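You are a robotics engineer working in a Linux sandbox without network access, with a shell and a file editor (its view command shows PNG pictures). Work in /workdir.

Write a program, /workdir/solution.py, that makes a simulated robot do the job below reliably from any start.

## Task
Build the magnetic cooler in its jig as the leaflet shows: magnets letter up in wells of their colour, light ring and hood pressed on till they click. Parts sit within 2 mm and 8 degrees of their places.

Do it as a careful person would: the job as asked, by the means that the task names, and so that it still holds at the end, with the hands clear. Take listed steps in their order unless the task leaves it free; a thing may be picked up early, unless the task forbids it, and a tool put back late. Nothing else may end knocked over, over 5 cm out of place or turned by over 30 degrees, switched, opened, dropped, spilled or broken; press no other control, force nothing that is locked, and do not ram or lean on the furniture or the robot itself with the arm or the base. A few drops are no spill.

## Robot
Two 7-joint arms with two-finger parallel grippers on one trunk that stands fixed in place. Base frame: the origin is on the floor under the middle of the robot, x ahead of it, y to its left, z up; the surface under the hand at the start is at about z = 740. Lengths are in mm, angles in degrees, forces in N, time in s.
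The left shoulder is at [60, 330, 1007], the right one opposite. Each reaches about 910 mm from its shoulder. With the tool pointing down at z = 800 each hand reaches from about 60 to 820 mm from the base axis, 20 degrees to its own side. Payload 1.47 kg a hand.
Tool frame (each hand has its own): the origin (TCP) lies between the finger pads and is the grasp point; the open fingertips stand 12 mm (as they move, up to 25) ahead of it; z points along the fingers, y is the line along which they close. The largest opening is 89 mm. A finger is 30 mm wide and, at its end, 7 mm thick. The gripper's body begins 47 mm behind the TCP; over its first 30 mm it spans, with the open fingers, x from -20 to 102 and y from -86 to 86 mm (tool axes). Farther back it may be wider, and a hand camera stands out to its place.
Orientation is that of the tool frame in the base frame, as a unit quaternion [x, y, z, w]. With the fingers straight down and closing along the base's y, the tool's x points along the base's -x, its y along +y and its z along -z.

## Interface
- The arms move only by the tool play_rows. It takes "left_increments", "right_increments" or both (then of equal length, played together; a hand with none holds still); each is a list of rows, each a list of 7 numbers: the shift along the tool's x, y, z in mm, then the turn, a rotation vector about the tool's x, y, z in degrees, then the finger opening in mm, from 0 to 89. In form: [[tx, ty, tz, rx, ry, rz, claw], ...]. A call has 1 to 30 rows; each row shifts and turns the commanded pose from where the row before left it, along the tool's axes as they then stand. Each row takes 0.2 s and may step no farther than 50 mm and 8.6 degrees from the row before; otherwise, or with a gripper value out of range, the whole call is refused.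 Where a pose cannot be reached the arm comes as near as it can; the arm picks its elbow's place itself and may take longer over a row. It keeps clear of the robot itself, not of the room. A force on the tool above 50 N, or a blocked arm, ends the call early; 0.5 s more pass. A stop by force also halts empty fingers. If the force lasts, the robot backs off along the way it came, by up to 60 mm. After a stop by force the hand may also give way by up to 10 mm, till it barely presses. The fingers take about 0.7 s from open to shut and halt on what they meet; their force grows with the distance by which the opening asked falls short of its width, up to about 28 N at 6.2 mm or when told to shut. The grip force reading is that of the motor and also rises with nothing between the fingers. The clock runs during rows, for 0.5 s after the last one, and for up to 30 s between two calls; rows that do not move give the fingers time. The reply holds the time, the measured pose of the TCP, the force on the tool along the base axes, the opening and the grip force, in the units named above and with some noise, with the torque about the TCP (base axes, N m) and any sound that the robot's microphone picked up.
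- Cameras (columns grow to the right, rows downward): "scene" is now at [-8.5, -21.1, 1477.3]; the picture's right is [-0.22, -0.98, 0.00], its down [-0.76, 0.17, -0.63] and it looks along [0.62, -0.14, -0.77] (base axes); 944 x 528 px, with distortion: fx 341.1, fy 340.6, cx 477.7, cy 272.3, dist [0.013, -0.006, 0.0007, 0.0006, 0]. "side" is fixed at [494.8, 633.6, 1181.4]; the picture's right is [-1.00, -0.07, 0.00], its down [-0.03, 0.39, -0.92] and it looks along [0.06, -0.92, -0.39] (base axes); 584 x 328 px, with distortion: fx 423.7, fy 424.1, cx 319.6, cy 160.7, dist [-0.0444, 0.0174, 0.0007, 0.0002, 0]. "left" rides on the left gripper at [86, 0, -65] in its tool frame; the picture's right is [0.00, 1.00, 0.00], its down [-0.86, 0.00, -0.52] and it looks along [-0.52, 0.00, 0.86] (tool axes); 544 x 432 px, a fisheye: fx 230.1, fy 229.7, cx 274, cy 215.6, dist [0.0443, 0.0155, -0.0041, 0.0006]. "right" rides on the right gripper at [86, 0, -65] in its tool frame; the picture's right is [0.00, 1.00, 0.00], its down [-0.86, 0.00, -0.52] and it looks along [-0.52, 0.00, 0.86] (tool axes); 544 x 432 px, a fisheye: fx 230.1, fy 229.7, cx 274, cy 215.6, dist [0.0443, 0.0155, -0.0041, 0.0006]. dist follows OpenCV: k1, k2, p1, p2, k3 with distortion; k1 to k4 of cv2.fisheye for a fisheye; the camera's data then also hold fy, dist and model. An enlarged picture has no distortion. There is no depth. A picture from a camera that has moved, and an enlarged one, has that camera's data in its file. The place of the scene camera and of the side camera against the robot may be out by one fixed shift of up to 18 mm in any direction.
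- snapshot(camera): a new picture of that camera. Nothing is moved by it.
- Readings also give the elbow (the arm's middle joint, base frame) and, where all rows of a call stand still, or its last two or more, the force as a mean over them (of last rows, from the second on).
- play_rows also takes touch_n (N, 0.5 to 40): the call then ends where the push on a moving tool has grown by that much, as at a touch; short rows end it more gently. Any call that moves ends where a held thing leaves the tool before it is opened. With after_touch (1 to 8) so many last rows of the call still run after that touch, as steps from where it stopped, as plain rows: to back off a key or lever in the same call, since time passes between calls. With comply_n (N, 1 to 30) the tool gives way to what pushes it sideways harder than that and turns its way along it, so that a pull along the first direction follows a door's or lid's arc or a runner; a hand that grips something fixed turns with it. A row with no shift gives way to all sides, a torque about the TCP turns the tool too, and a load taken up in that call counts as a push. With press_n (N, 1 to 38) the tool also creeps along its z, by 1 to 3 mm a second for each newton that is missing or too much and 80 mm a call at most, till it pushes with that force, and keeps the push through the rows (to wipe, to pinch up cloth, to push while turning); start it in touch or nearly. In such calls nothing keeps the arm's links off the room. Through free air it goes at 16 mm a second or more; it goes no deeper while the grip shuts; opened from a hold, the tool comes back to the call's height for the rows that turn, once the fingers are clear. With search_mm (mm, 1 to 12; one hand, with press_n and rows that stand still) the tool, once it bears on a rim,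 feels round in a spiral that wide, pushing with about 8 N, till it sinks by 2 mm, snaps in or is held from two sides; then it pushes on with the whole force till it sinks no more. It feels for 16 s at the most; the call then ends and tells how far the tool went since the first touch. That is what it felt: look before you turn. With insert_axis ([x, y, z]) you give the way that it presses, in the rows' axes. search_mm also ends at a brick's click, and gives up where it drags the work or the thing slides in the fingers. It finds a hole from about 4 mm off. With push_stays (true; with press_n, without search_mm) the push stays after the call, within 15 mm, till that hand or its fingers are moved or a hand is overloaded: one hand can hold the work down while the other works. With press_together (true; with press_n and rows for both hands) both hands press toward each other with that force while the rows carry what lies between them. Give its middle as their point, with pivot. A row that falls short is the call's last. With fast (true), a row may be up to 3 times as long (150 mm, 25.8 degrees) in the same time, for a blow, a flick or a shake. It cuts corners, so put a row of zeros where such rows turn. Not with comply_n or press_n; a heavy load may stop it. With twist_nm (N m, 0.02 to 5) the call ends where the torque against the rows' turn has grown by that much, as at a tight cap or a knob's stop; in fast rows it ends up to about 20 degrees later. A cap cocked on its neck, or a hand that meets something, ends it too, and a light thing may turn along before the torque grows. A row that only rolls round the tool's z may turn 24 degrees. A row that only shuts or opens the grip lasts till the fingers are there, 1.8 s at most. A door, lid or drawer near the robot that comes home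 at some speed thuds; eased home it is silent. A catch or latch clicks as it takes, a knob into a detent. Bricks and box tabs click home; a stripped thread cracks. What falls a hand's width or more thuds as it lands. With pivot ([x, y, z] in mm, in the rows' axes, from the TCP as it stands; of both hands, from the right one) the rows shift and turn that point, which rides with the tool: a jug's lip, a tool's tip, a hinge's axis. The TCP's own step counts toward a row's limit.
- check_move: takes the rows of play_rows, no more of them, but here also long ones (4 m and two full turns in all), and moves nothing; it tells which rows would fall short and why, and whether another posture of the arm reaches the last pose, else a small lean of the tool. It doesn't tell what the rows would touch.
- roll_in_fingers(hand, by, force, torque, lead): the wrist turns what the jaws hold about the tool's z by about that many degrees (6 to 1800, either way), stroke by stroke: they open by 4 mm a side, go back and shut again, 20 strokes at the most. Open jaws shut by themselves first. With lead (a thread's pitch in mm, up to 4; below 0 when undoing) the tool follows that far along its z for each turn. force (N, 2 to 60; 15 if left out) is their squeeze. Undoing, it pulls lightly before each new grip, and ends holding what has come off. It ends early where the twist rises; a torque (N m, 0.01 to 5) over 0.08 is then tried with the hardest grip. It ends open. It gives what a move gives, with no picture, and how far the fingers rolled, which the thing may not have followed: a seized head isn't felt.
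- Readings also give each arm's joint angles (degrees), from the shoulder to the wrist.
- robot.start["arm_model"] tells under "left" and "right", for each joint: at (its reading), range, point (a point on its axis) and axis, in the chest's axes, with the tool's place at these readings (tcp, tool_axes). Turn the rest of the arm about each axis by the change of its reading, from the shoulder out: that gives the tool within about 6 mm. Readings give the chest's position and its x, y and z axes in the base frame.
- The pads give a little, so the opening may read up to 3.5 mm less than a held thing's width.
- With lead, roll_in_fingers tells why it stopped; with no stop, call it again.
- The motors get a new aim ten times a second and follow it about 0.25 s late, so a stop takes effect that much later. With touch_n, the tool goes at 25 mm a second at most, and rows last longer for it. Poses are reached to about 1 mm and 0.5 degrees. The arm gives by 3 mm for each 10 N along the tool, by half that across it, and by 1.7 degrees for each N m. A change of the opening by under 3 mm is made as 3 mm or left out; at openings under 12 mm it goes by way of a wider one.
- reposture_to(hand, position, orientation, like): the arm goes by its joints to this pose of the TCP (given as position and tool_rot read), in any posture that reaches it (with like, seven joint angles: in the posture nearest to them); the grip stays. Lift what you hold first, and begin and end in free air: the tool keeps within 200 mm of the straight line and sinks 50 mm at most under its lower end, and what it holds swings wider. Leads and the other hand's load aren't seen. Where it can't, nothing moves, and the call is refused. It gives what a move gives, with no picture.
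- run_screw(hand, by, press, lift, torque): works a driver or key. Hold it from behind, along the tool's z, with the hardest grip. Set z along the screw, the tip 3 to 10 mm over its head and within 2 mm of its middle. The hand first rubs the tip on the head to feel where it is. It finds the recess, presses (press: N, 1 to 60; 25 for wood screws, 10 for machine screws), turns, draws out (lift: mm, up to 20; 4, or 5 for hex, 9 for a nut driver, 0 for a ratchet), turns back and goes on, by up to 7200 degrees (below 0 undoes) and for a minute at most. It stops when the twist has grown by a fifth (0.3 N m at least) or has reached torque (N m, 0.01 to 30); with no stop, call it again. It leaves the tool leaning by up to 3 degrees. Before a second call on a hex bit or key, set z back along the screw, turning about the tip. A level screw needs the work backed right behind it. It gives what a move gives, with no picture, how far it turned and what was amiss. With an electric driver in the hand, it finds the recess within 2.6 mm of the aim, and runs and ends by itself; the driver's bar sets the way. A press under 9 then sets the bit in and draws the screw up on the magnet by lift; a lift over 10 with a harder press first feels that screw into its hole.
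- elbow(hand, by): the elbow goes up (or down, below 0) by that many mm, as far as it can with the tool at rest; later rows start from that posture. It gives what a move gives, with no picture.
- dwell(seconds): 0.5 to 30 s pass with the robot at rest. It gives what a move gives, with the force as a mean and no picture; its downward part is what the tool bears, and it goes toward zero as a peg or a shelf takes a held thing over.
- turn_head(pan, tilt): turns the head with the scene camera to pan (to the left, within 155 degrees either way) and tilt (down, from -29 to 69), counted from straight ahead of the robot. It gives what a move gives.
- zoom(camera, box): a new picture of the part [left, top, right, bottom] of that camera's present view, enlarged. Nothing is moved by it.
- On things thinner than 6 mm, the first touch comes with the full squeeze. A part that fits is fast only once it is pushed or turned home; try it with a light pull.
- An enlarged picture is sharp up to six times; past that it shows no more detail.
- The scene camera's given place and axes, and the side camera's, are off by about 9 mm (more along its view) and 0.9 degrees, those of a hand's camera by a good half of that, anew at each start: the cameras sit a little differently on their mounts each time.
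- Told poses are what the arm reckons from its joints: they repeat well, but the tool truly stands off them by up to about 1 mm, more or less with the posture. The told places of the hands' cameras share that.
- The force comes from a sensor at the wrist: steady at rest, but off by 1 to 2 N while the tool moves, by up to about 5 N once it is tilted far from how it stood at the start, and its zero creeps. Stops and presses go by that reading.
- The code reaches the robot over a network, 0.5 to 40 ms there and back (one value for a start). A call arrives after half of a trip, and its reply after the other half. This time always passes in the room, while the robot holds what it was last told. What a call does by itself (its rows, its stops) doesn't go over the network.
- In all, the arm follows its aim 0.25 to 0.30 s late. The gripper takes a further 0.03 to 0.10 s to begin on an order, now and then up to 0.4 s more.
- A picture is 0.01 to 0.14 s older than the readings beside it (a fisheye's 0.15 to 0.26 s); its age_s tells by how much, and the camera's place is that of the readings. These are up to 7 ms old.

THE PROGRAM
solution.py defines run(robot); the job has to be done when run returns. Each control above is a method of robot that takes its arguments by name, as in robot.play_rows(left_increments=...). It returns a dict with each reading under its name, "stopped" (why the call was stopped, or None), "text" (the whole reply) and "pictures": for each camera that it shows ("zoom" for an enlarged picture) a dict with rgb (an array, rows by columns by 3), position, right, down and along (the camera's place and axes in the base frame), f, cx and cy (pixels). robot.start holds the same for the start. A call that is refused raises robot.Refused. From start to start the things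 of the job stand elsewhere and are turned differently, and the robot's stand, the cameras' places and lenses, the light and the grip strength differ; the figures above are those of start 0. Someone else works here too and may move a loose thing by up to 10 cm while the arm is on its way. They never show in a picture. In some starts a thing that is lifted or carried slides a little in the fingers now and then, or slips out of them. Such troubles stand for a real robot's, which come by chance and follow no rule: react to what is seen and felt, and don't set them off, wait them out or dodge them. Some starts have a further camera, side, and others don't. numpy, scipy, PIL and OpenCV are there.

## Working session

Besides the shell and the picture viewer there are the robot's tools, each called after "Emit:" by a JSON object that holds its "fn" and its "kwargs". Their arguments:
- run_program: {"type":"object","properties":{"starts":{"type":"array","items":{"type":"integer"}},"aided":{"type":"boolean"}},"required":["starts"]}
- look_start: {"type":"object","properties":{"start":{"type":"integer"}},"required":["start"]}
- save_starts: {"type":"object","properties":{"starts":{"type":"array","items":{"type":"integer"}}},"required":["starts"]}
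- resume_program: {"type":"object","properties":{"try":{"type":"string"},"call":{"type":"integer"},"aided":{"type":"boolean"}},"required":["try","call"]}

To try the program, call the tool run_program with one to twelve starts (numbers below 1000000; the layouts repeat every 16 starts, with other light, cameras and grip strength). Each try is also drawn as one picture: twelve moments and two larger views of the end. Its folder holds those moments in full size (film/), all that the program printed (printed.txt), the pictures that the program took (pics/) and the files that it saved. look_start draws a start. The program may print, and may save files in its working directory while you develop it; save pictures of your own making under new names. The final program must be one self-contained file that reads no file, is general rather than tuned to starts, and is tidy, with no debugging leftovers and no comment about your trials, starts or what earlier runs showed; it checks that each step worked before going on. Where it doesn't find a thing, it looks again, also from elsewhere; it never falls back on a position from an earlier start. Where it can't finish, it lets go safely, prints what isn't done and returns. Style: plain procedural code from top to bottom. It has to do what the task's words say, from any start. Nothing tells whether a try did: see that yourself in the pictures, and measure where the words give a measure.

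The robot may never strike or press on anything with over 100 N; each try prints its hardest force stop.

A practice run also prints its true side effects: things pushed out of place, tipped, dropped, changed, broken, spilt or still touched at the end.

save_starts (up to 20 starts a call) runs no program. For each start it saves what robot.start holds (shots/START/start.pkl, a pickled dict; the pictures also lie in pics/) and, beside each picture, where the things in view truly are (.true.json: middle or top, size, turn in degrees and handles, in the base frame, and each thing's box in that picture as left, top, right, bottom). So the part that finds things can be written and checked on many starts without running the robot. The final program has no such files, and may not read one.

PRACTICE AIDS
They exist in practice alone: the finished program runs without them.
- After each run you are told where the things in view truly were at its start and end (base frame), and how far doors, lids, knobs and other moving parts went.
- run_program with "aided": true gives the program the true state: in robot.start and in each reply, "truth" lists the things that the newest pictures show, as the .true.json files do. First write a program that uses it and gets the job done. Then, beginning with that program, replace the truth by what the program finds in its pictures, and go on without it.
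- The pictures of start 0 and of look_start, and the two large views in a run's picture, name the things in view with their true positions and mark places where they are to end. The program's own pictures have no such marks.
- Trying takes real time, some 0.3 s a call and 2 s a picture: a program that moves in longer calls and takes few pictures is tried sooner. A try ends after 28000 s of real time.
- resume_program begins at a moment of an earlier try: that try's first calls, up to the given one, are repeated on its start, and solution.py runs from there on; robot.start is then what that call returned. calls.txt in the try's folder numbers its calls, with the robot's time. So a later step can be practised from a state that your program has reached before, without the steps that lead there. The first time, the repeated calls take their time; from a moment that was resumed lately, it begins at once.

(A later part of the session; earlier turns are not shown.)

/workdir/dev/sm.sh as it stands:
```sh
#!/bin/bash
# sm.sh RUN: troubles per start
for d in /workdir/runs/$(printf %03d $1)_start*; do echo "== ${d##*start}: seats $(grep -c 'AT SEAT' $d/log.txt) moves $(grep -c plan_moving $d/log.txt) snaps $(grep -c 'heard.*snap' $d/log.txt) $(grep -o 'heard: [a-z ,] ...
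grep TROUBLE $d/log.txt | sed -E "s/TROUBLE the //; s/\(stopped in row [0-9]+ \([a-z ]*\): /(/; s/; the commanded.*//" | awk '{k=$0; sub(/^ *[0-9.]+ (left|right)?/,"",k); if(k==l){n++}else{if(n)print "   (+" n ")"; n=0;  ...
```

Emit:
{"fn": "run_program", "kwargs": {"starts": [33,43,47,52,53,54,55,57,58,61], "aided": true}}

```text
start 33: the program ran to its end; ended at 1241 s after 941 calls; force stops 0; side effects: none; picture: runs/029_start33/film.png
truly, at the start (base frame, mm): disc magnet middle [522.0, -202.0, 757.0], turned -94.0 degrees; disc magnet middle [547.0, -65.0, 757.0], turned 125.0 degrees; disc magnet middle [636.0, -177.0, 757.0], turned 68.0 degrees; disc magnet middle [470.0, -100.0, 757.0], turned -57.0 degrees; disc magnet middle [426.0, 29.0, 757.0], turned -80.0 degrees; disc magnet middle [616.0, 56.0, 757.0], turned -129.0 degrees; copper block middle [381.0, 121.0, 759.0], turned 132.0 degrees; cooling tile middle [555.0, 0.0, 762.0], turned -90.0 degrees; heat sink middle [448.0, -292.0, 762.0], turned -35.0 degrees; ring fan middle [404.0, -371.0, 756.0], turned -126.0 degrees; light ring middle [365.0, -222.0, 758.0], turned -103.0 degrees; grille hood middle [606.0, -363.0, 766.0], turned -102.0 degrees; cooler shell middle [525.0, -130.0, 764.0], turned -90.0 degrees; cooler pallet middle [485.0, -130.0, 752.0], turned -90.0 degrees; green-sealed box middle [598.0, 335.0, 807.0], turned -90.0 degrees; red-sealed box middle [656.0, 333.0, 807.0], turned -90.0 degrees
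truly, at the end (base frame, mm): disc magnet middle [526.0, -149.0, 769.0], turned -96.0 degrees; disc magnet middle [510.0, -139.0, 769.0], turned -149.0 degrees; disc magnet middle [543.0, -121.0, 769.0], turned 58.0 degrees; disc magnet middle [526.0, -111.0, 769.0], turned -30.0 degrees; disc magnet middle [510.0, -120.0, 769.0], turned -85.0 degrees; disc magnet middle [543.0, -140.0, 769.0], turned -32.0 degrees; copper block middle [526.0, -130.0, 770.0], turned 1.0 degrees; cooling tile middle [526.0, -130.0, 776.0], turned -90.0 degrees; heat sink middle [526.0, -130.0, 786.0], turned -90.0 degrees; ring fan middle [526.0, -131.0, 793.0], turned -104.0 degrees; light ring middle [526.0, -130.0, 770.0], turned -103.0 degrees; grille hood middle [526.0, -130.0, 786.0], turned -99.0 degrees; green-sealed box middle [598.0, 335.0, 807.0], turned -90.0 degrees; red-sealed box middle [656.0, 333.0, 807.0], turned -90.0 degrees; export carton right bottom flap middle [600.0, 555.0, 744.0], turned to -0.0 degrees (shut 90.0, open 0.0); export carton back bottom flap middle [596.0, 585.0, 751.0], turned to 0.0 degrees (shut 90.0, open 0.0)
truly, parts that move: export carton right bottom flap turns from 90 (shut) to 0 (open) degrees: -0 at the start, -0 to -0 on the way, -0 at the end; export carton back bottom flap turns from 90 (shut) to 0 (open) degrees: 0 at the start, 0 to 0 on the way, 0 at the end
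The cooler is built.

start 43: the program ran to its end; ended at 1117 s after 840 calls; force stops 0; side effects: none; picture: runs/029_start43/film.png
truly, at the start (base frame, mm): disc magnet middle [522.0, 210.0, 757.0], turned -104.0 degrees; disc magnet middle [710.0, 175.0, 757.0], turned 159.0 degrees; disc magnet middle [561.0, 251.0, 757.0], turned -105.0 degrees; disc magnet middle [567.0, -91.0, 757.0], turned -7.0 degrees; disc magnet middle [604.0, -78.0, 757.0], turned 2.0 degrees; disc magnet middle [462.0, 276.0, 757.0], turned -36.0 degrees; copper block middle [419.0, 123.0, 749.0], turned 90.0 degrees; cooling tile middle [655.0, 150.0, 762.0], turned -90.0 degrees; heat sink middle [726.0, -90.0, 762.0], turned 134.0 degrees; ring fan middle [441.0, 54.0, 756.0], turned 24.0 degrees; light ring middle [731.0, -177.0, 758.0], turned -4.0 degrees; grille hood middle [589.0, -173.0, 766.0], turned 38.0 degrees; cooler pallet middle [585.0, 20.0, 752.0], turned -90.0 degrees; cooler shell middle [625.0, 20.0, 764.0], turned -90.0 degrees; green-sealed box middle [698.0, 485.0, 807.0], turned -90.0 degrees; red-sealed box middle [756.0, 483.0, 807.0], turned -90.0 degrees
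truly, at the end (base frame, mm): disc magnet middle [609.0, 30.0, 769.0], turned -104.0 degrees; disc magnet middle [642.0, 11.0, 769.0], turned -80.0 degrees; disc magnet middle [626.0, 2.0, 769.0], turned -120.0 degrees; disc magnet middle [626.0, 40.0, 769.0], turned 54.0 degrees; disc magnet middle [642.0, 30.0, 769.0], turned 18.0 degrees; disc magnet middle [610.0, 11.0, 769.0], turned -51.0 degrees; copper block middle [626.0, 21.0, 770.0], turned -180.0 degrees; cooling tile middle [626.0, 21.0, 776.0], turned -90.0 degrees; heat sink middle [626.0, 21.0, 786.0], turned 90.0 degrees; ring fan middle [626.0, 21.0, 793.0], turned 8.0 degrees; light ring middle [626.0, 21.0, 770.0], turned 11.0 degrees; grille hood middle [626.0, 21.0, 786.0], turned 29.0 degrees; green-sealed box middle [698.0, 485.0, 807.0], turned -90.0 degrees; red-sealed box middle [756.0, 483.0, 807.0], turned -90.0 degrees; blue-sealed box middle [814.0, 485.0, 807.0], turned -90.0 degrees; ribbed foam stand middle [785.0, 485.0, 757.0], turned -90.0 degrees
The cooler is built.

start 47: the program ran to its end; ended at 1172 s after 858 calls; force stops 0; side effects: none; picture: runs/029_start47/film.png
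truly, at the start (base frame, mm): disc magnet middle [409.0, -156.0, 757.0], turned -10.0 degrees; disc magnet middle [640.0, 105.0, 757.0], turned -60.0 degrees; disc magnet middle [589.0, 162.0, 757.0], turned 158.0 degrees; disc magnet middle [601.0, 108.0, 757.0], turned -177.0 degrees; disc magnet middle [430.0, -305.0, 757.0], turned -128.0 degrees; disc magnet middle [598.0, -46.0, 757.0], turned 0.0 degrees; copper block middle [706.0, -133.0, 750.0], turned 27.0 degrees; cooling tile middle [605.0, 0.0, 762.0], turned -90.0 degrees; heat sink middle [368.0, -221.0, 760.0], turned 16.0 degrees; ring fan middle [537.0, 15.0, 757.0], turned -170.0 degrees; light ring middle [431.0, -68.0, 758.0], turned 120.0 degrees; grille hood middle [465.0, -231.0, 766.0], turned 76.0 degrees; cooler pallet middle [535.0, -130.0, 752.0], turned -90.0 degrees; cooler shell middle [575.0, -130.0, 764.0], turned -90.0 degrees; green-sealed box middle [648.0, 335.0, 807.0], turned -90.0 degrees; red-sealed box middle [706.0, 333.0, 807.0], turned -90.0 degrees
truly, at the end (base frame, mm): disc magnet middle [576.0, -150.0, 769.0], turned -33.0 degrees; disc magnet middle [576.0, -111.0, 769.0], turned -53.0 degrees; disc magnet middle [559.0, -121.0, 769.0], turned 140.0 degrees; disc magnet middle [559.0, -140.0, 769.0], turned 167.0 degrees; disc magnet middle [592.0, -121.0, 769.0], turned -126.0 degrees; disc magnet middle [592.0, -140.0, 769.0], turned -103.0 degrees; copper block middle [576.0, -130.0, 770.0], turned 89.0 degrees; cooling tile middle [576.0, -130.0, 776.0], turned -91.0 degrees; heat sink middle [576.0, -130.0, 786.0], turned -91.0 degrees; ring fan middle [576.0, -130.0, 793.0], turned 174.0 degrees; light ring middle [576.0, -130.0, 770.0], turned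 105.0 degrees; grille hood middle [576.0, -130.0, 786.0], turned 88.0 degrees; green-sealed box middle [648.0, 335.0, 807.0], turned -90.0 degrees; export carton right bottom flap middle [650.0, 555.0, 744.0], turned to -0.0 degrees (shut 90.0, open 0.0); red-sealed box middle [706.0, 333.0, 807.0], turned -90.0 degrees; export carton back bottom flap middle [646.0, 585.0, 751.0], turned to 0.0 degrees (shut 90.0, open 0.0)
truly, parts that move: export carton right bottom flap turns from 90 (shut) to 0 (open) degrees: -0 at the start, -0 to -0 on the way, -0 at the end; export carton back bottom flap turns from 90 (shut) to 0 (open) degrees: 0 at the start, 0 to 0 on the way, 0 at the end
The cooler is built.

start 52: the program ran to its end; ended at 1261 s after 878 calls; force stops 0; side effects: none; picture: runs/029_start52/film.png
truly, at the start (base frame, mm): disc magnet middle [541.0, 9.0, 757.0], turned 56.0 degrees; disc magnet middle [495.0, 248.0, 757.0], turned 95.0 degrees; disc magnet middle [763.0, -49.0, 757.0], turned 88.0 degrees; disc magnet middle [735.0, 195.0, 757.0], turned 157.0 degrees; disc magnet middle [674.0, 229.0, 757.0], turned 47.0 degrees; disc magnet middle [748.0, 241.0, 757.0], turned 44.0 degrees; copper block middle [667.0, 268.0, 758.0], turned -9.0 degrees; cooling tile middle [705.0, 100.0, 762.0], turned -90.0 degrees; heat sink middle [562.0, -133.0, 762.0], turned -44.0 degrees; ring fan middle [583.0, -207.0, 756.0], turned 78.0 degrees; light ring middle [518.0, 73.0, 758.0], turned 60.0 degrees; grille hood middle [725.0, -324.0, 766.0], turned -21.0 degrees; cooler shell middle [675.0, -30.0, 764.0], turned -90.0 degrees; cooler pallet middle [635.0, -30.0, 752.0], turned -90.0 degrees; green-sealed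 box middle [748.0, 435.0, 807.0], turned -90.0 degrees; red-sealed box middle [806.0, 433.0, 807.0], turned -90.0 degrees
truly, at the end (base frame, mm): disc magnet middle [676.0, -49.0, 769.0], turned 41.0 degrees; disc magnet middle [693.0, -39.0, 769.0], turned 12.0 degrees; disc magnet middle [659.0, -21.0, 769.0], turned -15.0 degrees; disc magnet middle [676.0, -11.0, 769.0], turned 174.0 degrees; disc magnet middle [693.0, -21.0, 769.0], turned 124.0 degrees; disc magnet middle [659.0, -40.0, 769.0], turned 49.0 degrees; copper block middle [676.0, -30.0, 770.0], turned 0.0 degrees; cooling tile middle [676.0, -30.0, 776.0], turned -90.0 degrees; heat sink middle [676.0, -31.0, 786.0], turned -90.0 degrees; ring fan middle [676.0, -31.0, 793.0], turned 93.0 degrees; light ring middle [676.0, -30.0, 770.0], turned 30.0 degrees; grille hood middle [676.0, -30.0, 786.0], turned -30.0 degrees; green-sealed box middle [748.0, 435.0, 807.0], turned -90.0 degrees; red-sealed box middle [806.0, 433.0, 807.0], turned -90.0 degrees; export carton right bottom flap middle [750.0, 655.0, 744.0], turned to -0.0 degrees (shut 90.0, open 0.0)
truly, parts that move: export carton right bottom flap turns from 90 (shut) to 0 (open) degrees: -0 at the start, -0 to -0 on the way, -0 at the end
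The cooler is built.

start 53: the program ran to its end; ended at 1220 s after 913 calls; force stops 0; side effects: none; picture: runs/029_start53/film.png
truly, at the start (base frame, mm): disc magnet middle [468.0, 223.0, 745.0], turned -74.0 degrees; disc magnet middle [480.0, 190.0, 757.0], turned 45.0 degrees; disc magnet middle [532.0, -81.0, 757.0], turned -18.0 degrees; disc magnet middle [662.0, 256.0, 757.0], turned -172.0 degrees; disc magnet middle [563.0, -32.0, 757.0], turned 84.0 degrees; disc magnet middle [662.0, 308.0, 757.0], turned -139.0 degrees; copper block middle [514.0, 93.0, 758.0], turned -75.0 degrees; cooling tile middle [705.0, 150.0, 762.0], turned -90.0 degrees; heat sink middle [739.0, -233.0, 762.0], turned 115.0 degrees; ring fan middle [726.0, -149.0, 756.0], turned -132.0 degrees; light ring middle [614.0, -288.0, 758.0], turned -127.0 degrees; grille hood middle [780.0, 79.0, 766.0], turned -102.0 degrees; cooler pallet middle [635.0, 20.0, 752.0], turned -90.0 degrees; cooler shell middle [675.0, 20.0, 764.0], turned -90.0 degrees
truly, at the end (base frame, mm): disc magnet middle [675.0, 2.0, 769.0], turned -83.0 degrees; disc magnet middle [692.0, 11.0, 769.0], turned -106.0 degrees; disc magnet middle [659.0, 30.0, 769.0], turned 1.0 degrees; disc magnet middle [676.0, 40.0, 769.0], turned -152.0 degrees; disc magnet middle [692.0, 30.0, 769.0], turned 102.0 degrees; disc magnet middle [659.0, 11.0, 769.0], turned -49.0 degrees; copper block middle [676.0, 21.0, 770.0], turned -90.0 degrees; cooling tile middle [676.0, 21.0, 776.0], turned -90.0 degrees; heat sink middle [676.0, 21.0, 786.0], turned 91.0 degrees; ring fan middle [676.0, 20.0, 793.0], turned -116.0 degrees; light ring middle [676.0, 21.0, 770.0], turned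 -112.0 degrees; grille hood middle [676.0, 21.0, 786.0], turned -153.0 degrees; green-sealed box middle [748.0, 485.0, 807.0], turned -90.0 degrees; red-sealed box middle [806.0, 483.0, 807.0], turned -90.0 degrees
The cooler is built.

start 54: the program ran to its end; ended at 1266 s after 955 calls; force stops 0; side effects: none; picture: runs/029_start54/film.png
truly, at the start (base frame, mm): disc magnet middle [392.0, -5.0, 757.0], turned 124.0 degrees; disc magnet middle [364.0, 213.0, 757.0], turned 142.0 degrees; disc magnet middle [549.0, 174.0, 757.0], turned 71.0 degrees; disc magnet middle [420.0, 36.0, 757.0], turned -11.0 degrees; disc magnet middle [654.0, -58.0, 745.0], turned 22.0 degrees; disc magnet middle [331.0, 104.0, 757.0], turned -71.0 degrees; copper block middle [518.0, 57.0, 758.0], turned -141.0 degrees; cooling tile middle [555.0, 100.0, 762.0], turned -90.0 degrees; heat sink middle [464.0, -289.0, 762.0], turned -31.0 degrees; ring fan middle [379.0, -296.0, 756.0], turned 91.0 degrees; light ring middle [356.0, -111.0, 758.0], turned 121.0 degrees; grille hood middle [596.0, -272.0, 766.0], turned 99.0 degrees; cooler shell middle [525.0, -30.0, 764.0], turned -90.0 degrees; cooler pallet middle [485.0, -30.0, 752.0], turned -90.0 degrees; green-sealed box middle [598.0, 435.0, 807.0], turned -90.0 degrees; cooler leaflet middle [801.0, 7.0, 873.0], turned -96.0 degrees
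truly, at the end (base frame, mm): disc magnet middle [542.0, -20.0, 769.0], turned 91.0 degrees; disc magnet middle [509.0, -38.0, 769.0], turned 93.0 degrees; disc magnet middle [526.0, -48.0, 769.0], turned 53.0 degrees; disc magnet middle [526.0, -10.0, 769.0], turned 42.0 degrees; disc magnet middle [510.0, -19.0, 769.0], turned -41.0 degrees; disc magnet middle [542.0, -39.0, 769.0], turned 77.0 degrees; copper block middle [526.0, -29.0, 770.0], turned -90.0 degrees; cooling tile middle [526.0, -29.0, 776.0], turned -90.0 degrees; heat sink middle [526.0, -29.0, 786.0], turned -90.0 degrees; ring fan middle [526.0, -29.0, 793.0], turned 129.0 degrees; light ring middle [526.0, -29.0, 770.0], turned 135.0 degrees; grille hood middle [526.0, -29.0, 786.0], turned 152.0 degrees; green-sealed box middle [598.0, 435.0, 807.0], turned -90.0 degrees; red-sealed box middle [656.0, 433.0, 807.0], turned -90.0 degrees; blue-sealed box middle [714.0, 435.0, 807.0], turned -90.0 degrees; ribbed foam stand middle [685.0, 435.0, 757.0], turned -90.0 degrees
The cooler is built.

start 55: the program ran to its end; ended at 1191 s after 915 calls; force stops 0; side effects: none; picture: runs/029_start55/film.png
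truly, at the start (base frame, mm): disc magnet middle [544.0, 236.0, 757.0], turned 37.0 degrees; disc magnet middle [342.0, 217.0, 757.0], turned 18.0 degrees; disc magnet middle [527.0, 122.0, 757.0], turned 81.0 degrees; disc magnet middle [653.0, 208.0, 745.0], turned -144.0 degrees; disc magnet middle [638.0, -140.0, 757.0], turned -84.0 degrees; disc magnet middle [483.0, -117.0, 757.0], turned 6.0 degrees; copper block middle [425.0, 203.0, 758.0], turned -13.0 degrees; cooling tile middle [555.0, 150.0, 762.0], turned -90.0 degrees; heat sink middle [472.0, -187.0, 762.0], turned -133.0 degrees; ring fan middle [415.0, 44.0, 756.0], turned 1.0 degrees; light ring middle [371.0, -142.0, 758.0], turned 124.0 degrees; grille hood middle [389.0, -263.0, 766.0], turned 103.0 degrees; cooler shell middle [525.0, 20.0, 764.0], turned -90.0 degrees; cooler pallet middle [485.0, 20.0, 752.0], turned -90.0 degrees; cooler leaflet middle [808.0, -24.0, 873.0], turned -90.0 degrees; green-sealed box middle [598.0, 485.0, 807.0], turned -90.0 degrees
truly, at the end (base frame, mm): disc magnet middle [510.0, 29.0, 769.0], turned 19.0 degrees; disc magnet middle [509.0, 11.0, 769.0], turned -12.0 degrees; disc magnet middle [526.0, 1.0, 769.0], turned 62.0 degrees; disc magnet middle [542.0, 10.0, 769.0], turned 48.0 degrees; disc magnet middle [543.0, 29.0, 769.0], turned -73.0 degrees; disc magnet middle [527.0, 38.0, 769.0], turned 57.0 degrees; copper block middle [526.0, 20.0, 770.0], turned -91.0 degrees; cooling tile middle [526.0, 20.0, 776.0], turned -92.0 degrees; heat sink middle [525.0, 20.0, 786.0], turned 179.0 degrees; ring fan middle [525.0, 20.0, 793.0], turned -5.0 degrees; light ring middle [526.0, 20.0, 770.0], turned 152.0 degrees; grille hood middle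 [526.0, 20.0, 788.0], turned 90.0 degrees; green-sealed box middle [598.0, 485.0, 807.0], turned -90.0 degrees; red-sealed box middle [656.0, 483.0, 807.0], turned -90.0 degrees; blue-sealed box middle [714.0, 485.0, 807.0], turned -90.0 degrees; ribbed foam stand middle [685.0, 485.0, 757.0], turned -90.0 degrees
The cooler is built.

start 57: the program ran to its end; ended at 1216 s after 896 calls; force stops 0; side effects: none; picture: runs/029_start57/film.png
truly, at the start (base frame, mm): disc magnet middle [568.0, 317.0, 757.0], turned 142.0 degrees; disc magnet middle [467.0, 7.0, 745.0], turned 10.0 degrees; disc magnet middle [682.0, 301.0, 757.0], turned -16.0 degrees; disc magnet middle [467.0, 143.0, 746.0], turned -90.0 degrees; disc magnet middle [777.0, 44.0, 757.0], turned 111.0 degrees; disc magnet middle [536.0, -145.0, 757.0], turned -27.0 degrees; copper block middle [603.0, 158.0, 759.0], turned 128.0 degrees; cooling tile middle [705.0, 150.0, 762.0], turned -90.0 degrees; heat sink middle [537.0, -303.0, 757.0], turned 37.0 degrees; ring fan middle [586.0, -23.0, 756.0], turned 119.0 degrees; light ring middle [558.0, 93.0, 758.0], turned -99.0 degrees; grille hood middle [710.0, -169.0, 766.0], turned 66.0 degrees; cooler pallet middle [635.0, 20.0, 752.0], turned -90.0 degrees; cooler shell middle [675.0, 20.0, 764.0], turned -90.0 degrees; green-sealed box middle [748.0, 485.0, 807.0], turned -90.0 degrees; red-sealed box middle [806.0, 483.0, 807.0], turned -90.0 degrees
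truly, at the end (base frame, mm): disc magnet middle [660.0, 30.0, 769.0], turned 108.0 degrees; disc magnet middle [676.0, 39.0, 769.0], turned 37.0 degrees; disc magnet middle [675.0, 2.0, 769.0], turned -47.0 degrees; disc magnet middle [692.0, 11.0, 769.0], turned 144.0 degrees; disc magnet middle [692.0, 30.0, 769.0], turned 41.0 degrees; disc magnet middle [659.0, 12.0, 769.0], turned -12.0 degrees; copper block middle [676.0, 20.0, 770.0], turned 89.0 degrees; cooling tile middle [675.0, 20.0, 776.0], turned -91.0 degrees; heat sink middle [676.0, 20.0, 786.0], turned -2.0 degrees; ring fan middle [676.0, 20.0, 793.0], turned 133.0 degrees; light ring middle [676.0, 20.0, 770.0], turned -100.0 degrees; grille hood middle [676.0, 20.0, 788.0], turned 86.0 degrees; green-sealed box middle [748.0, 485.0, 807.0], turned -90.0 degrees; red-sealed box middle [806.0, 483.0, 807.0], turned -90.0 degrees
The cooler is built.

start 58: the program ran to its end; ended at 1008 s after 786 calls; force stops 0; side effects: none; picture: runs/029_start58/film.png
truly, at the start (base frame, mm): disc magnet middle [361.0, 90.0, 757.0], turned 27.0 degrees; disc magnet middle [356.0, -26.0, 757.0], turned -59.0 degrees; disc magnet middle [490.0, 74.0, 757.0], turned -147.0 degrees; disc magnet middle [376.0, 43.0, 757.0], turned 47.0 degrees; disc magnet middle [641.0, -43.0, 757.0], turned -81.0 degrees; disc magnet middle [317.0, -124.0, 746.0], turned -90.0 degrees; copper block middle [565.0, -242.0, 758.0], turned -167.0 degrees; cooling tile middle [555.0, -50.0, 762.0], turned -90.0 degrees; heat sink middle [469.0, -358.0, 762.0], turned 76.0 degrees; ring fan middle [586.0, -366.0, 756.0], turned -168.0 degrees; light ring middle [407.0, -108.0, 758.0], turned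 -174.0 degrees; grille hood middle [342.0, -205.0, 766.0], turned -102.0 degrees; green-sealed box middle [598.0, 285.0, 807.0], turned -90.0 degrees; red-sealed box middle [656.0, 283.0, 807.0], turned -90.0 degrees; cooler shell middle [525.0, -180.0, 764.0], turned -90.0 degrees; cooler pallet middle [485.0, -180.0, 752.0], turned -90.0 degrees
truly, at the end (base frame, mm): disc magnet middle [526.0, -199.0, 769.0], turned -33.0 degrees; disc magnet middle [509.0, -189.0, 769.0], turned -110.0 degrees; disc magnet middle [542.0, -170.0, 769.0], turned -177.0 degrees; disc magnet middle [526.0, -161.0, 769.0], turned -118.0 degrees; disc magnet middle [509.0, -170.0, 769.0], turned -97.0 degrees; disc magnet middle [542.0, -189.0, 769.0], turned 73.0 degrees; copper block middle [526.0, -180.0, 770.0], turned -179.0 degrees; cooling tile middle [526.0, -180.0, 776.0], turned -89.0 degrees; heat sink middle [525.0, -180.0, 786.0], turned -179.0 degrees; ring fan middle [525.0, -180.0, 793.0], turned -152.0 degrees; light ring middle [526.0, -180.0, 770.0], turned -159.0 degrees; grille hood middle [526.0, -180.0, 786.0], turned -91.0 degrees; green-sealed box middle [598.0, 285.0, 807.0], turned -90.0 degrees; export carton back bottom flap middle [596.0, 535.0, 751.0], turned to 0.0 degrees (shut 90.0, open 0.0); export carton right bottom flap middle [600.0, 505.0, 744.0], turned to -0.0 degrees (shut 90.0, open 0.0); red-sealed box middle [656.0, 283.0, 807.0], turned -90.0 degrees
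truly, parts that move: export carton back bottom flap turns from 90 (shut) to 0 (open) degrees: 0 at the start, 0 to 0 on the way, 0 at the end; export carton right bottom flap turns from 90 (shut) to 0 (open) degrees: -0 at the start, -0 to -0 on the way, -0 at the end
The cooler is built.

start 61: the program ran to its end; ended at 975 s after 703 calls; force stops 0; side effects: none; picture: runs/029_start61/film.png
truly, at the start (base frame, mm): disc magnet middle [624.0, -209.0, 757.0], turned 62.0 degrees; disc magnet middle [614.0, 60.0, 757.0], turned 36.0 degrees; disc magnet middle [480.0, -158.0, 757.0], turned 174.0 degrees; disc magnet middle [582.0, 153.0, 757.0], turned 133.0 degrees; disc magnet middle [540.0, 169.0, 757.0], turned 41.0 degrees; disc magnet middle [720.0, -67.0, 757.0], turned 170.0 degrees; copper block middle [699.0, -108.0, 758.0], turned -9.0 degrees; cooling tile middle [655.0, 0.0, 762.0], turned -90.0 degrees; heat sink middle [412.0, -278.0, 757.0], turned -118.0 degrees; ring fan middle [717.0, -263.0, 756.0], turned -19.0 degrees; light ring middle [626.0, -301.0, 758.0], turned -106.0 degrees; grille hood middle [478.0, -376.0, 766.0], turned -63.0 degrees; cooler pallet middle [585.0, -130.0, 752.0], turned -90.0 degrees; cooler shell middle [625.0, -130.0, 764.0], turned -90.0 degrees; green-sealed box middle [698.0, 335.0, 807.0], turned -90.0 degrees; red-sealed box middle [756.0, 333.0, 807.0], turned -90.0 degrees
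truly, at the end (base frame, mm): disc magnet middle [610.0, -120.0, 769.0], turned 78.0 degrees; disc magnet middle [610.0, -139.0, 769.0], turned 25.0 degrees; disc magnet middle [642.0, -120.0, 769.0], turned 158.0 degrees; disc magnet middle [626.0, -111.0, 769.0], turned 101.0 degrees; disc magnet middle [626.0, -149.0, 769.0], turned 14.0 degrees; disc magnet middle [643.0, -139.0, 769.0], turned 106.0 degrees; copper block middle [626.0, -129.0, 770.0], turned -89.0 degrees; cooling tile middle [626.0, -129.0, 776.0], turned -90.0 degrees; heat sink middle [626.0, -130.0, 786.0], turned -90.0 degrees; ring fan middle [627.0, -130.0, 793.0], turned -4.0 degrees; light ring middle [626.0, -130.0, 770.0], turned -91.0 degrees; grille hood middle [626.0, -130.0, 786.0], turned -30.0 degrees; green-sealed box middle [698.0, 335.0, 807.0], turned -90.0 degrees; export carton right bottom flap middle [700.0, 555.0, 744.0], turned to -0.0 degrees (shut 90.0, open 0.0); export carton back bottom flap middle [696.0, 585.0, 751.0], turned to 0.0 degrees (shut 90.0, open 0.0); red-sealed box middle [756.0, 333.0, 807.0], turned -90.0 degrees
truly, parts that move: export carton right bottom flap turns from 90 (shut) to 0 (open) degrees: -0 at the start, -0 to -0 on the way, -0 at the end; export carton back bottom flap turns from 90 (shut) to 0 (open) degrees: 0 at the start, 0 to 0 on the way, 0 at the end
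The cooler is built.
```

```bash
cd /workdir && bash dev/sm.sh 29; grep -h RSS runs/029*/log.txt | awk '{printf "%s ",$3}'
```

```text
== 33: seats 16 moves 0 snaps 2 
 248.1 red magnet wasn't where it was last seen
 607.4 right arm didn't get to its goal (the held thing left the tool
 653.7 copper block wasn't where it was last seen
== 43: seats 16 moves 1 snaps 2 
== 47: seats 14 moves 1 snaps 2 
== 52: seats 21 moves 1 snaps 2 
== 53: seats 16 moves 1 snaps 2 
 398.2 blue magnet wasn't where it was last seen
== 54: seats 17 moves 0 snaps 2 
 535.5 copper block wasn't where it was last seen
== 55: seats 20 moves 0 snaps 1 
== 57: seats 17 moves 2 snaps 1 
1054.5 right hand has no clear way
== 58: seats 14 moves 1 snaps 2 
== 61: seats 15 moves 0 snaps 2 
 652.3 light ring wasn't where it was last seen
411 415 412 412 405 405 405 415 405 414 
```

```bash
cd /workdir && ls && wc -l src/*.py dev/* 2>/dev/null; cat src/i_run.py
```

```text
dev
log.txt
pics
runs
shots
solution.py
src
start0
   217 src/a_geometry.py
    66 src/b_parts.py
   204 src/c_robot.py
   191 src/d_pictures.py
   110 src/e_moving.py
   159 src/f_finding.py
   212 src/g_inspect.py
   300 src/h_handling.py
   144 src/i_run.py
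    33 dev/a1.py
    13 dev/a2.py
    44 dev/aids.py
    10 dev/b.sh
    12 dev/c2.py
    21 dev/c3.py
    47 dev/cal1.py
    30 dev/e1.py
    24 dev/e2.py
    47 dev/e3.py
    44 dev/e4.py
    26 dev/e5.py
    44 dev/e6.py
    57 dev/e7.py
    22 dev/e8.py
    34 dev/e9.py
    29 dev/f1.py
    19 dev/f10.py
    13 dev/f2.py
    30 dev/f3.py
    16 dev/f4.py
    18 dev/f5.py
    19 dev/f6.py
    12 dev/f7.py
    14 dev/f8.py
     6 dev/f9.py
    24 dev/geo.py
     2 dev/go.py
    16 dev/i1.py
    16 dev/i2.py
     3 dev/ins.sh
     3 dev/lg.sh
    54 dev/lib0.py
     8 dev/m1.py
     1 dev/m14.npy
     2 dev/m2.npy
     9 dev/m2.py
    22 dev/m3.py
    22 dev/m4.py
    21 dev/m5.py
    26 dev/meas.py
    11 dev/mont.py
    37 dev/off.py
    11 dev/p1.py
    13 dev/r1.py
    17 dev/res.py
    18 dev/s1.py
    15 dev/s2.py
    13 dev/s3.py
     9 dev/s4.py
    16 dev/s5.py
    16 dev/s6.py
    30 dev/s7.py
    13 dev/s8.py
     4 dev/sm.sh
     9 dev/sub.py
     8 dev/t1.py
     8 dev/t2.py
     8 dev/t3.py
     7 dev/t4.py
     8 dev/w1.py
  2787 total


# ---------------------------------------------------------------- the job

def choose_hand(part, setbacks):
    """The hand that reaches both the part and the jig best. After a setback the other one has a go."""
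    def distance(hand, pose):
        return length(pose[:2, 3] - cell["shoulder"][hand][:2])

    def cost(hand):
        farthest = max(distance(hand, part["pose"]), distance(hand, cell["shell"]))
        return farthest - 60 * (hand == cell["working"]) if farthest < 700 else 1000 + distance(hand, part["pose"])

    best = min(HANDS, key=cost)
    return other(best) if setbacks % 3 == 2 and distance(other(best), part["pose"]) < 760 else best


def finish_in_seat(hand, part, pictures, luck):
    """Ticks off a part that sits right, and presses on one that nearly does. Tells whether it did either."""
    model, too_high = part["model"], sight_assembly(pictures)
    seat = min(free_seats(part), key=lambda seat: length(difference(part["pose"], seat) * [9, 9, 9, 1, 1, 1]))
    error = difference(part["pose"], shift(z=too_high) @ seat)
    aside, high, tilt, twist = length(error[:2]), error[2], tilt_of(part["pose"]), abs(error[5]) * (model["looks"] == 90)
    note('AT SEAT', part['name'], error, cell['clicks'])  #dev
    if "pressed" in model:
        near = aside < 4 and high < model["caught"] + 0.3 and tilt < 3.5 and part["presses"] < 6
        home = near and (high < 0.6 + 0.4 * part["presses"] if cell["clicks"] else high < 0.5 and part["presses"] > 2)
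    else:
        near = aside < 3.5 and tilt < 36 and twist < 6 and part["presses"] < 3
        home = aside < 1.8 + 0.2 * luck and high < min(model["rim"] / 2, 1.3) + 0.2 * luck and tilt < 3 + luck and twist < 5
    if home:
        if not parts_named("light ring")[0]["fitted"] and model["width"] < 20:
            check_fitted(pictures)
        play_in_seat = np.clip(error[:2], -1.2, 1.2) * (model["seat"] >= 10)
        part.update(fitted=True, pose=shift(*play_in_seat) @ seat @ turn(error[5] * Z))
    elif near:
        press(hand, part, shift(z=too_high) @ seat)
    return home or near


def advance(name, setbacks):
    """Looks closely at a loose part of that name, and does the next thing that it needs."""
    part = min((part for part in parts_named(name) if not part["fitted"]), key=lambda part: off_centre(part["pose"][:3, 3]))
    hand, luck = choose_hand(part, setbacks), min(setbacks, 2)
    pictures = inspect(hand, part, luck)
    if not pictures:
        cell["misses"][name].append(part["pose"][:3, 3])
        survey(overview(35 * luck))
        raise Trouble(f"the {name} wasn't where it was last seen")
    if off_centre(part["pose"][:3, 3]) < 27 and finish_in_seat(hand, part, pictures[:2], luck):
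        return
    plan = plan_fitting(hand, part, luck) or plan_moving(hand, part, luck)
    if not plan:
        raise Trouble(f"the {hand} hand can't get at the {name}")
    pick(hand, part, plan)
    if "seat" in plan:
        insert(hand, part, plan["seat"])
    else:
        put_down(hand, plan["last"])


def get_clear():
    """After a step that went wrong: sets down what is still held, and lifts the hand."""
    hand, part = cell["working"], cell["held"]
    if not hand:
        return
    play(hand, still_rows(hand, 2))
    cell["aim"][hand] = measured(hand)
    if part and is_holding(hand):
        with contextlib.suppress(Trouble):
            last = place_to_put_down(hand, part, measured(hand), part["grip"], round(opening_of(hand)), 0)
            if last is not None:
                put_down(hand, last)
    if cell["held"] and is_holding(hand):
        with contextlib.suppress(Trouble):
            go(hand, put_at(cell["aim"][hand], [*measured(hand)[:2, 3], TABLE_LEVEL]), step=2, touch=3)
        let_go(hand, 2)
    elif cell["held"]:
        point = (measured(hand) @ part["grip"])[:3, 3]
        level = cell["pallet"][2, 3] + JIG_HEIGHT * (off_centre(point) < 50) + part["model"]["height"] / 2
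        cell["held"], part["pose"] = None, put_at(part["pose"], [*point[:2], min(point[2], level)])
    elif is_holding(hand):
        set_fingers(hand, min(round(opening_of(hand) + 6), WIDE))
    go(hand, shift(z=20) @ cell["aim"][hand], step=6)


def wake_up(robot):
    start = robot.start
    cell.clear()
    cell.update(robot=robot, reply=start, lens=start["pictures"], dice=np.random.default_rng(0), working=None, held=None,
                clicks=0, redness=np.zeros(len(WELLS)), parts=[], misses={name: [] for name in PARTS},
                mount=dict.fromkeys(HANDS, NOMINAL_MOUNT), bias=dict.fromkeys(HANDS, np.zeros(3)), claw=dict.fromkeys(HANDS, WIDE))
    cell["aim"] = {hand: measured(hand) for hand in HANDS}
    cell["shoulder"] = {hand: start["chest position"] + np.array(start["arm_model"][hand]["point"][0]) @ start["chest axes"]
                        for hand in HANDS}


def look_round(setbacks):
    """Finds the work place, sets up the cameras and finds the parts."""
    bring_out(None)
    for hand in HANDS:
        reposture(hand, rest_pose(hand))
    cell["leaflet"] = find_leaflet(find_pallet())
    cell["shell"] = cell["pallet"] @ SHELL_PLACE
    views = overview(20 * min(setbacks, 2))
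    cell["pallet"], _ = refine(PALLET, views["left"] + views["right"], cell["pallet"], LEVEL, blur=14)
    note('pallet', _, cell['pallet'][:3, 3], bearing(cell['pallet'][:3, 0]))  #dev
    cell["shell"] = cell["pallet"] @ SHELL_PLACE
    first, second = calibrate("right"), calibrate("left")
    # The arms' told poses differ a little; the right one's are shifted so that both find the shell in one place.
    cell["bias"]["right"] = cell["bias"]["right"] + second - first
    cell["aim"]["right"] = measured("right")
    note('bias', second - first, 'wells', cell['redness'])  #dev
    survey(views)


def still_to_do():
    """The steps that are left, in the leaflet's order."""
    missing = {name: model.get("count", 1) - sum(part["fitted"] for part in parts_named(name)) for name, model in PARTS.items()}
    return [name for name in PARTS for _ in range(missing[name])]


def run(robot):
    wake_up(robot)
    fewest, tries, setbacks = len(still_to_do()), 0, 0
    while still_to_do() and tries < 20:
        try:
            if cell["parts"]:
                checkpoint(still_to_do()[0])  #dev
                advance(still_to_do()[0], setbacks + tries // 5)
            else:
                look_round(setbacks)
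        except (Trouble, robot.Refused) as trouble:
            print(f"Setback: {trouble}.")
            note('TROUBLE', trouble)  #dev
            setbacks += 1
            with contextlib.suppress(Trouble, robot.Refused):
                get_clear()
        tries += 1
        if len(still_to_do()) < fewest:
            fewest, tries, setbacks = len(still_to_do()), 0, 0
    with contextlib.suppress(Trouble, robot.Refused):
        bring_out(None)
    print("Not done: " + ", ".join(still_to_do()) + "." if still_to_do() else "The cooler is built.")
```

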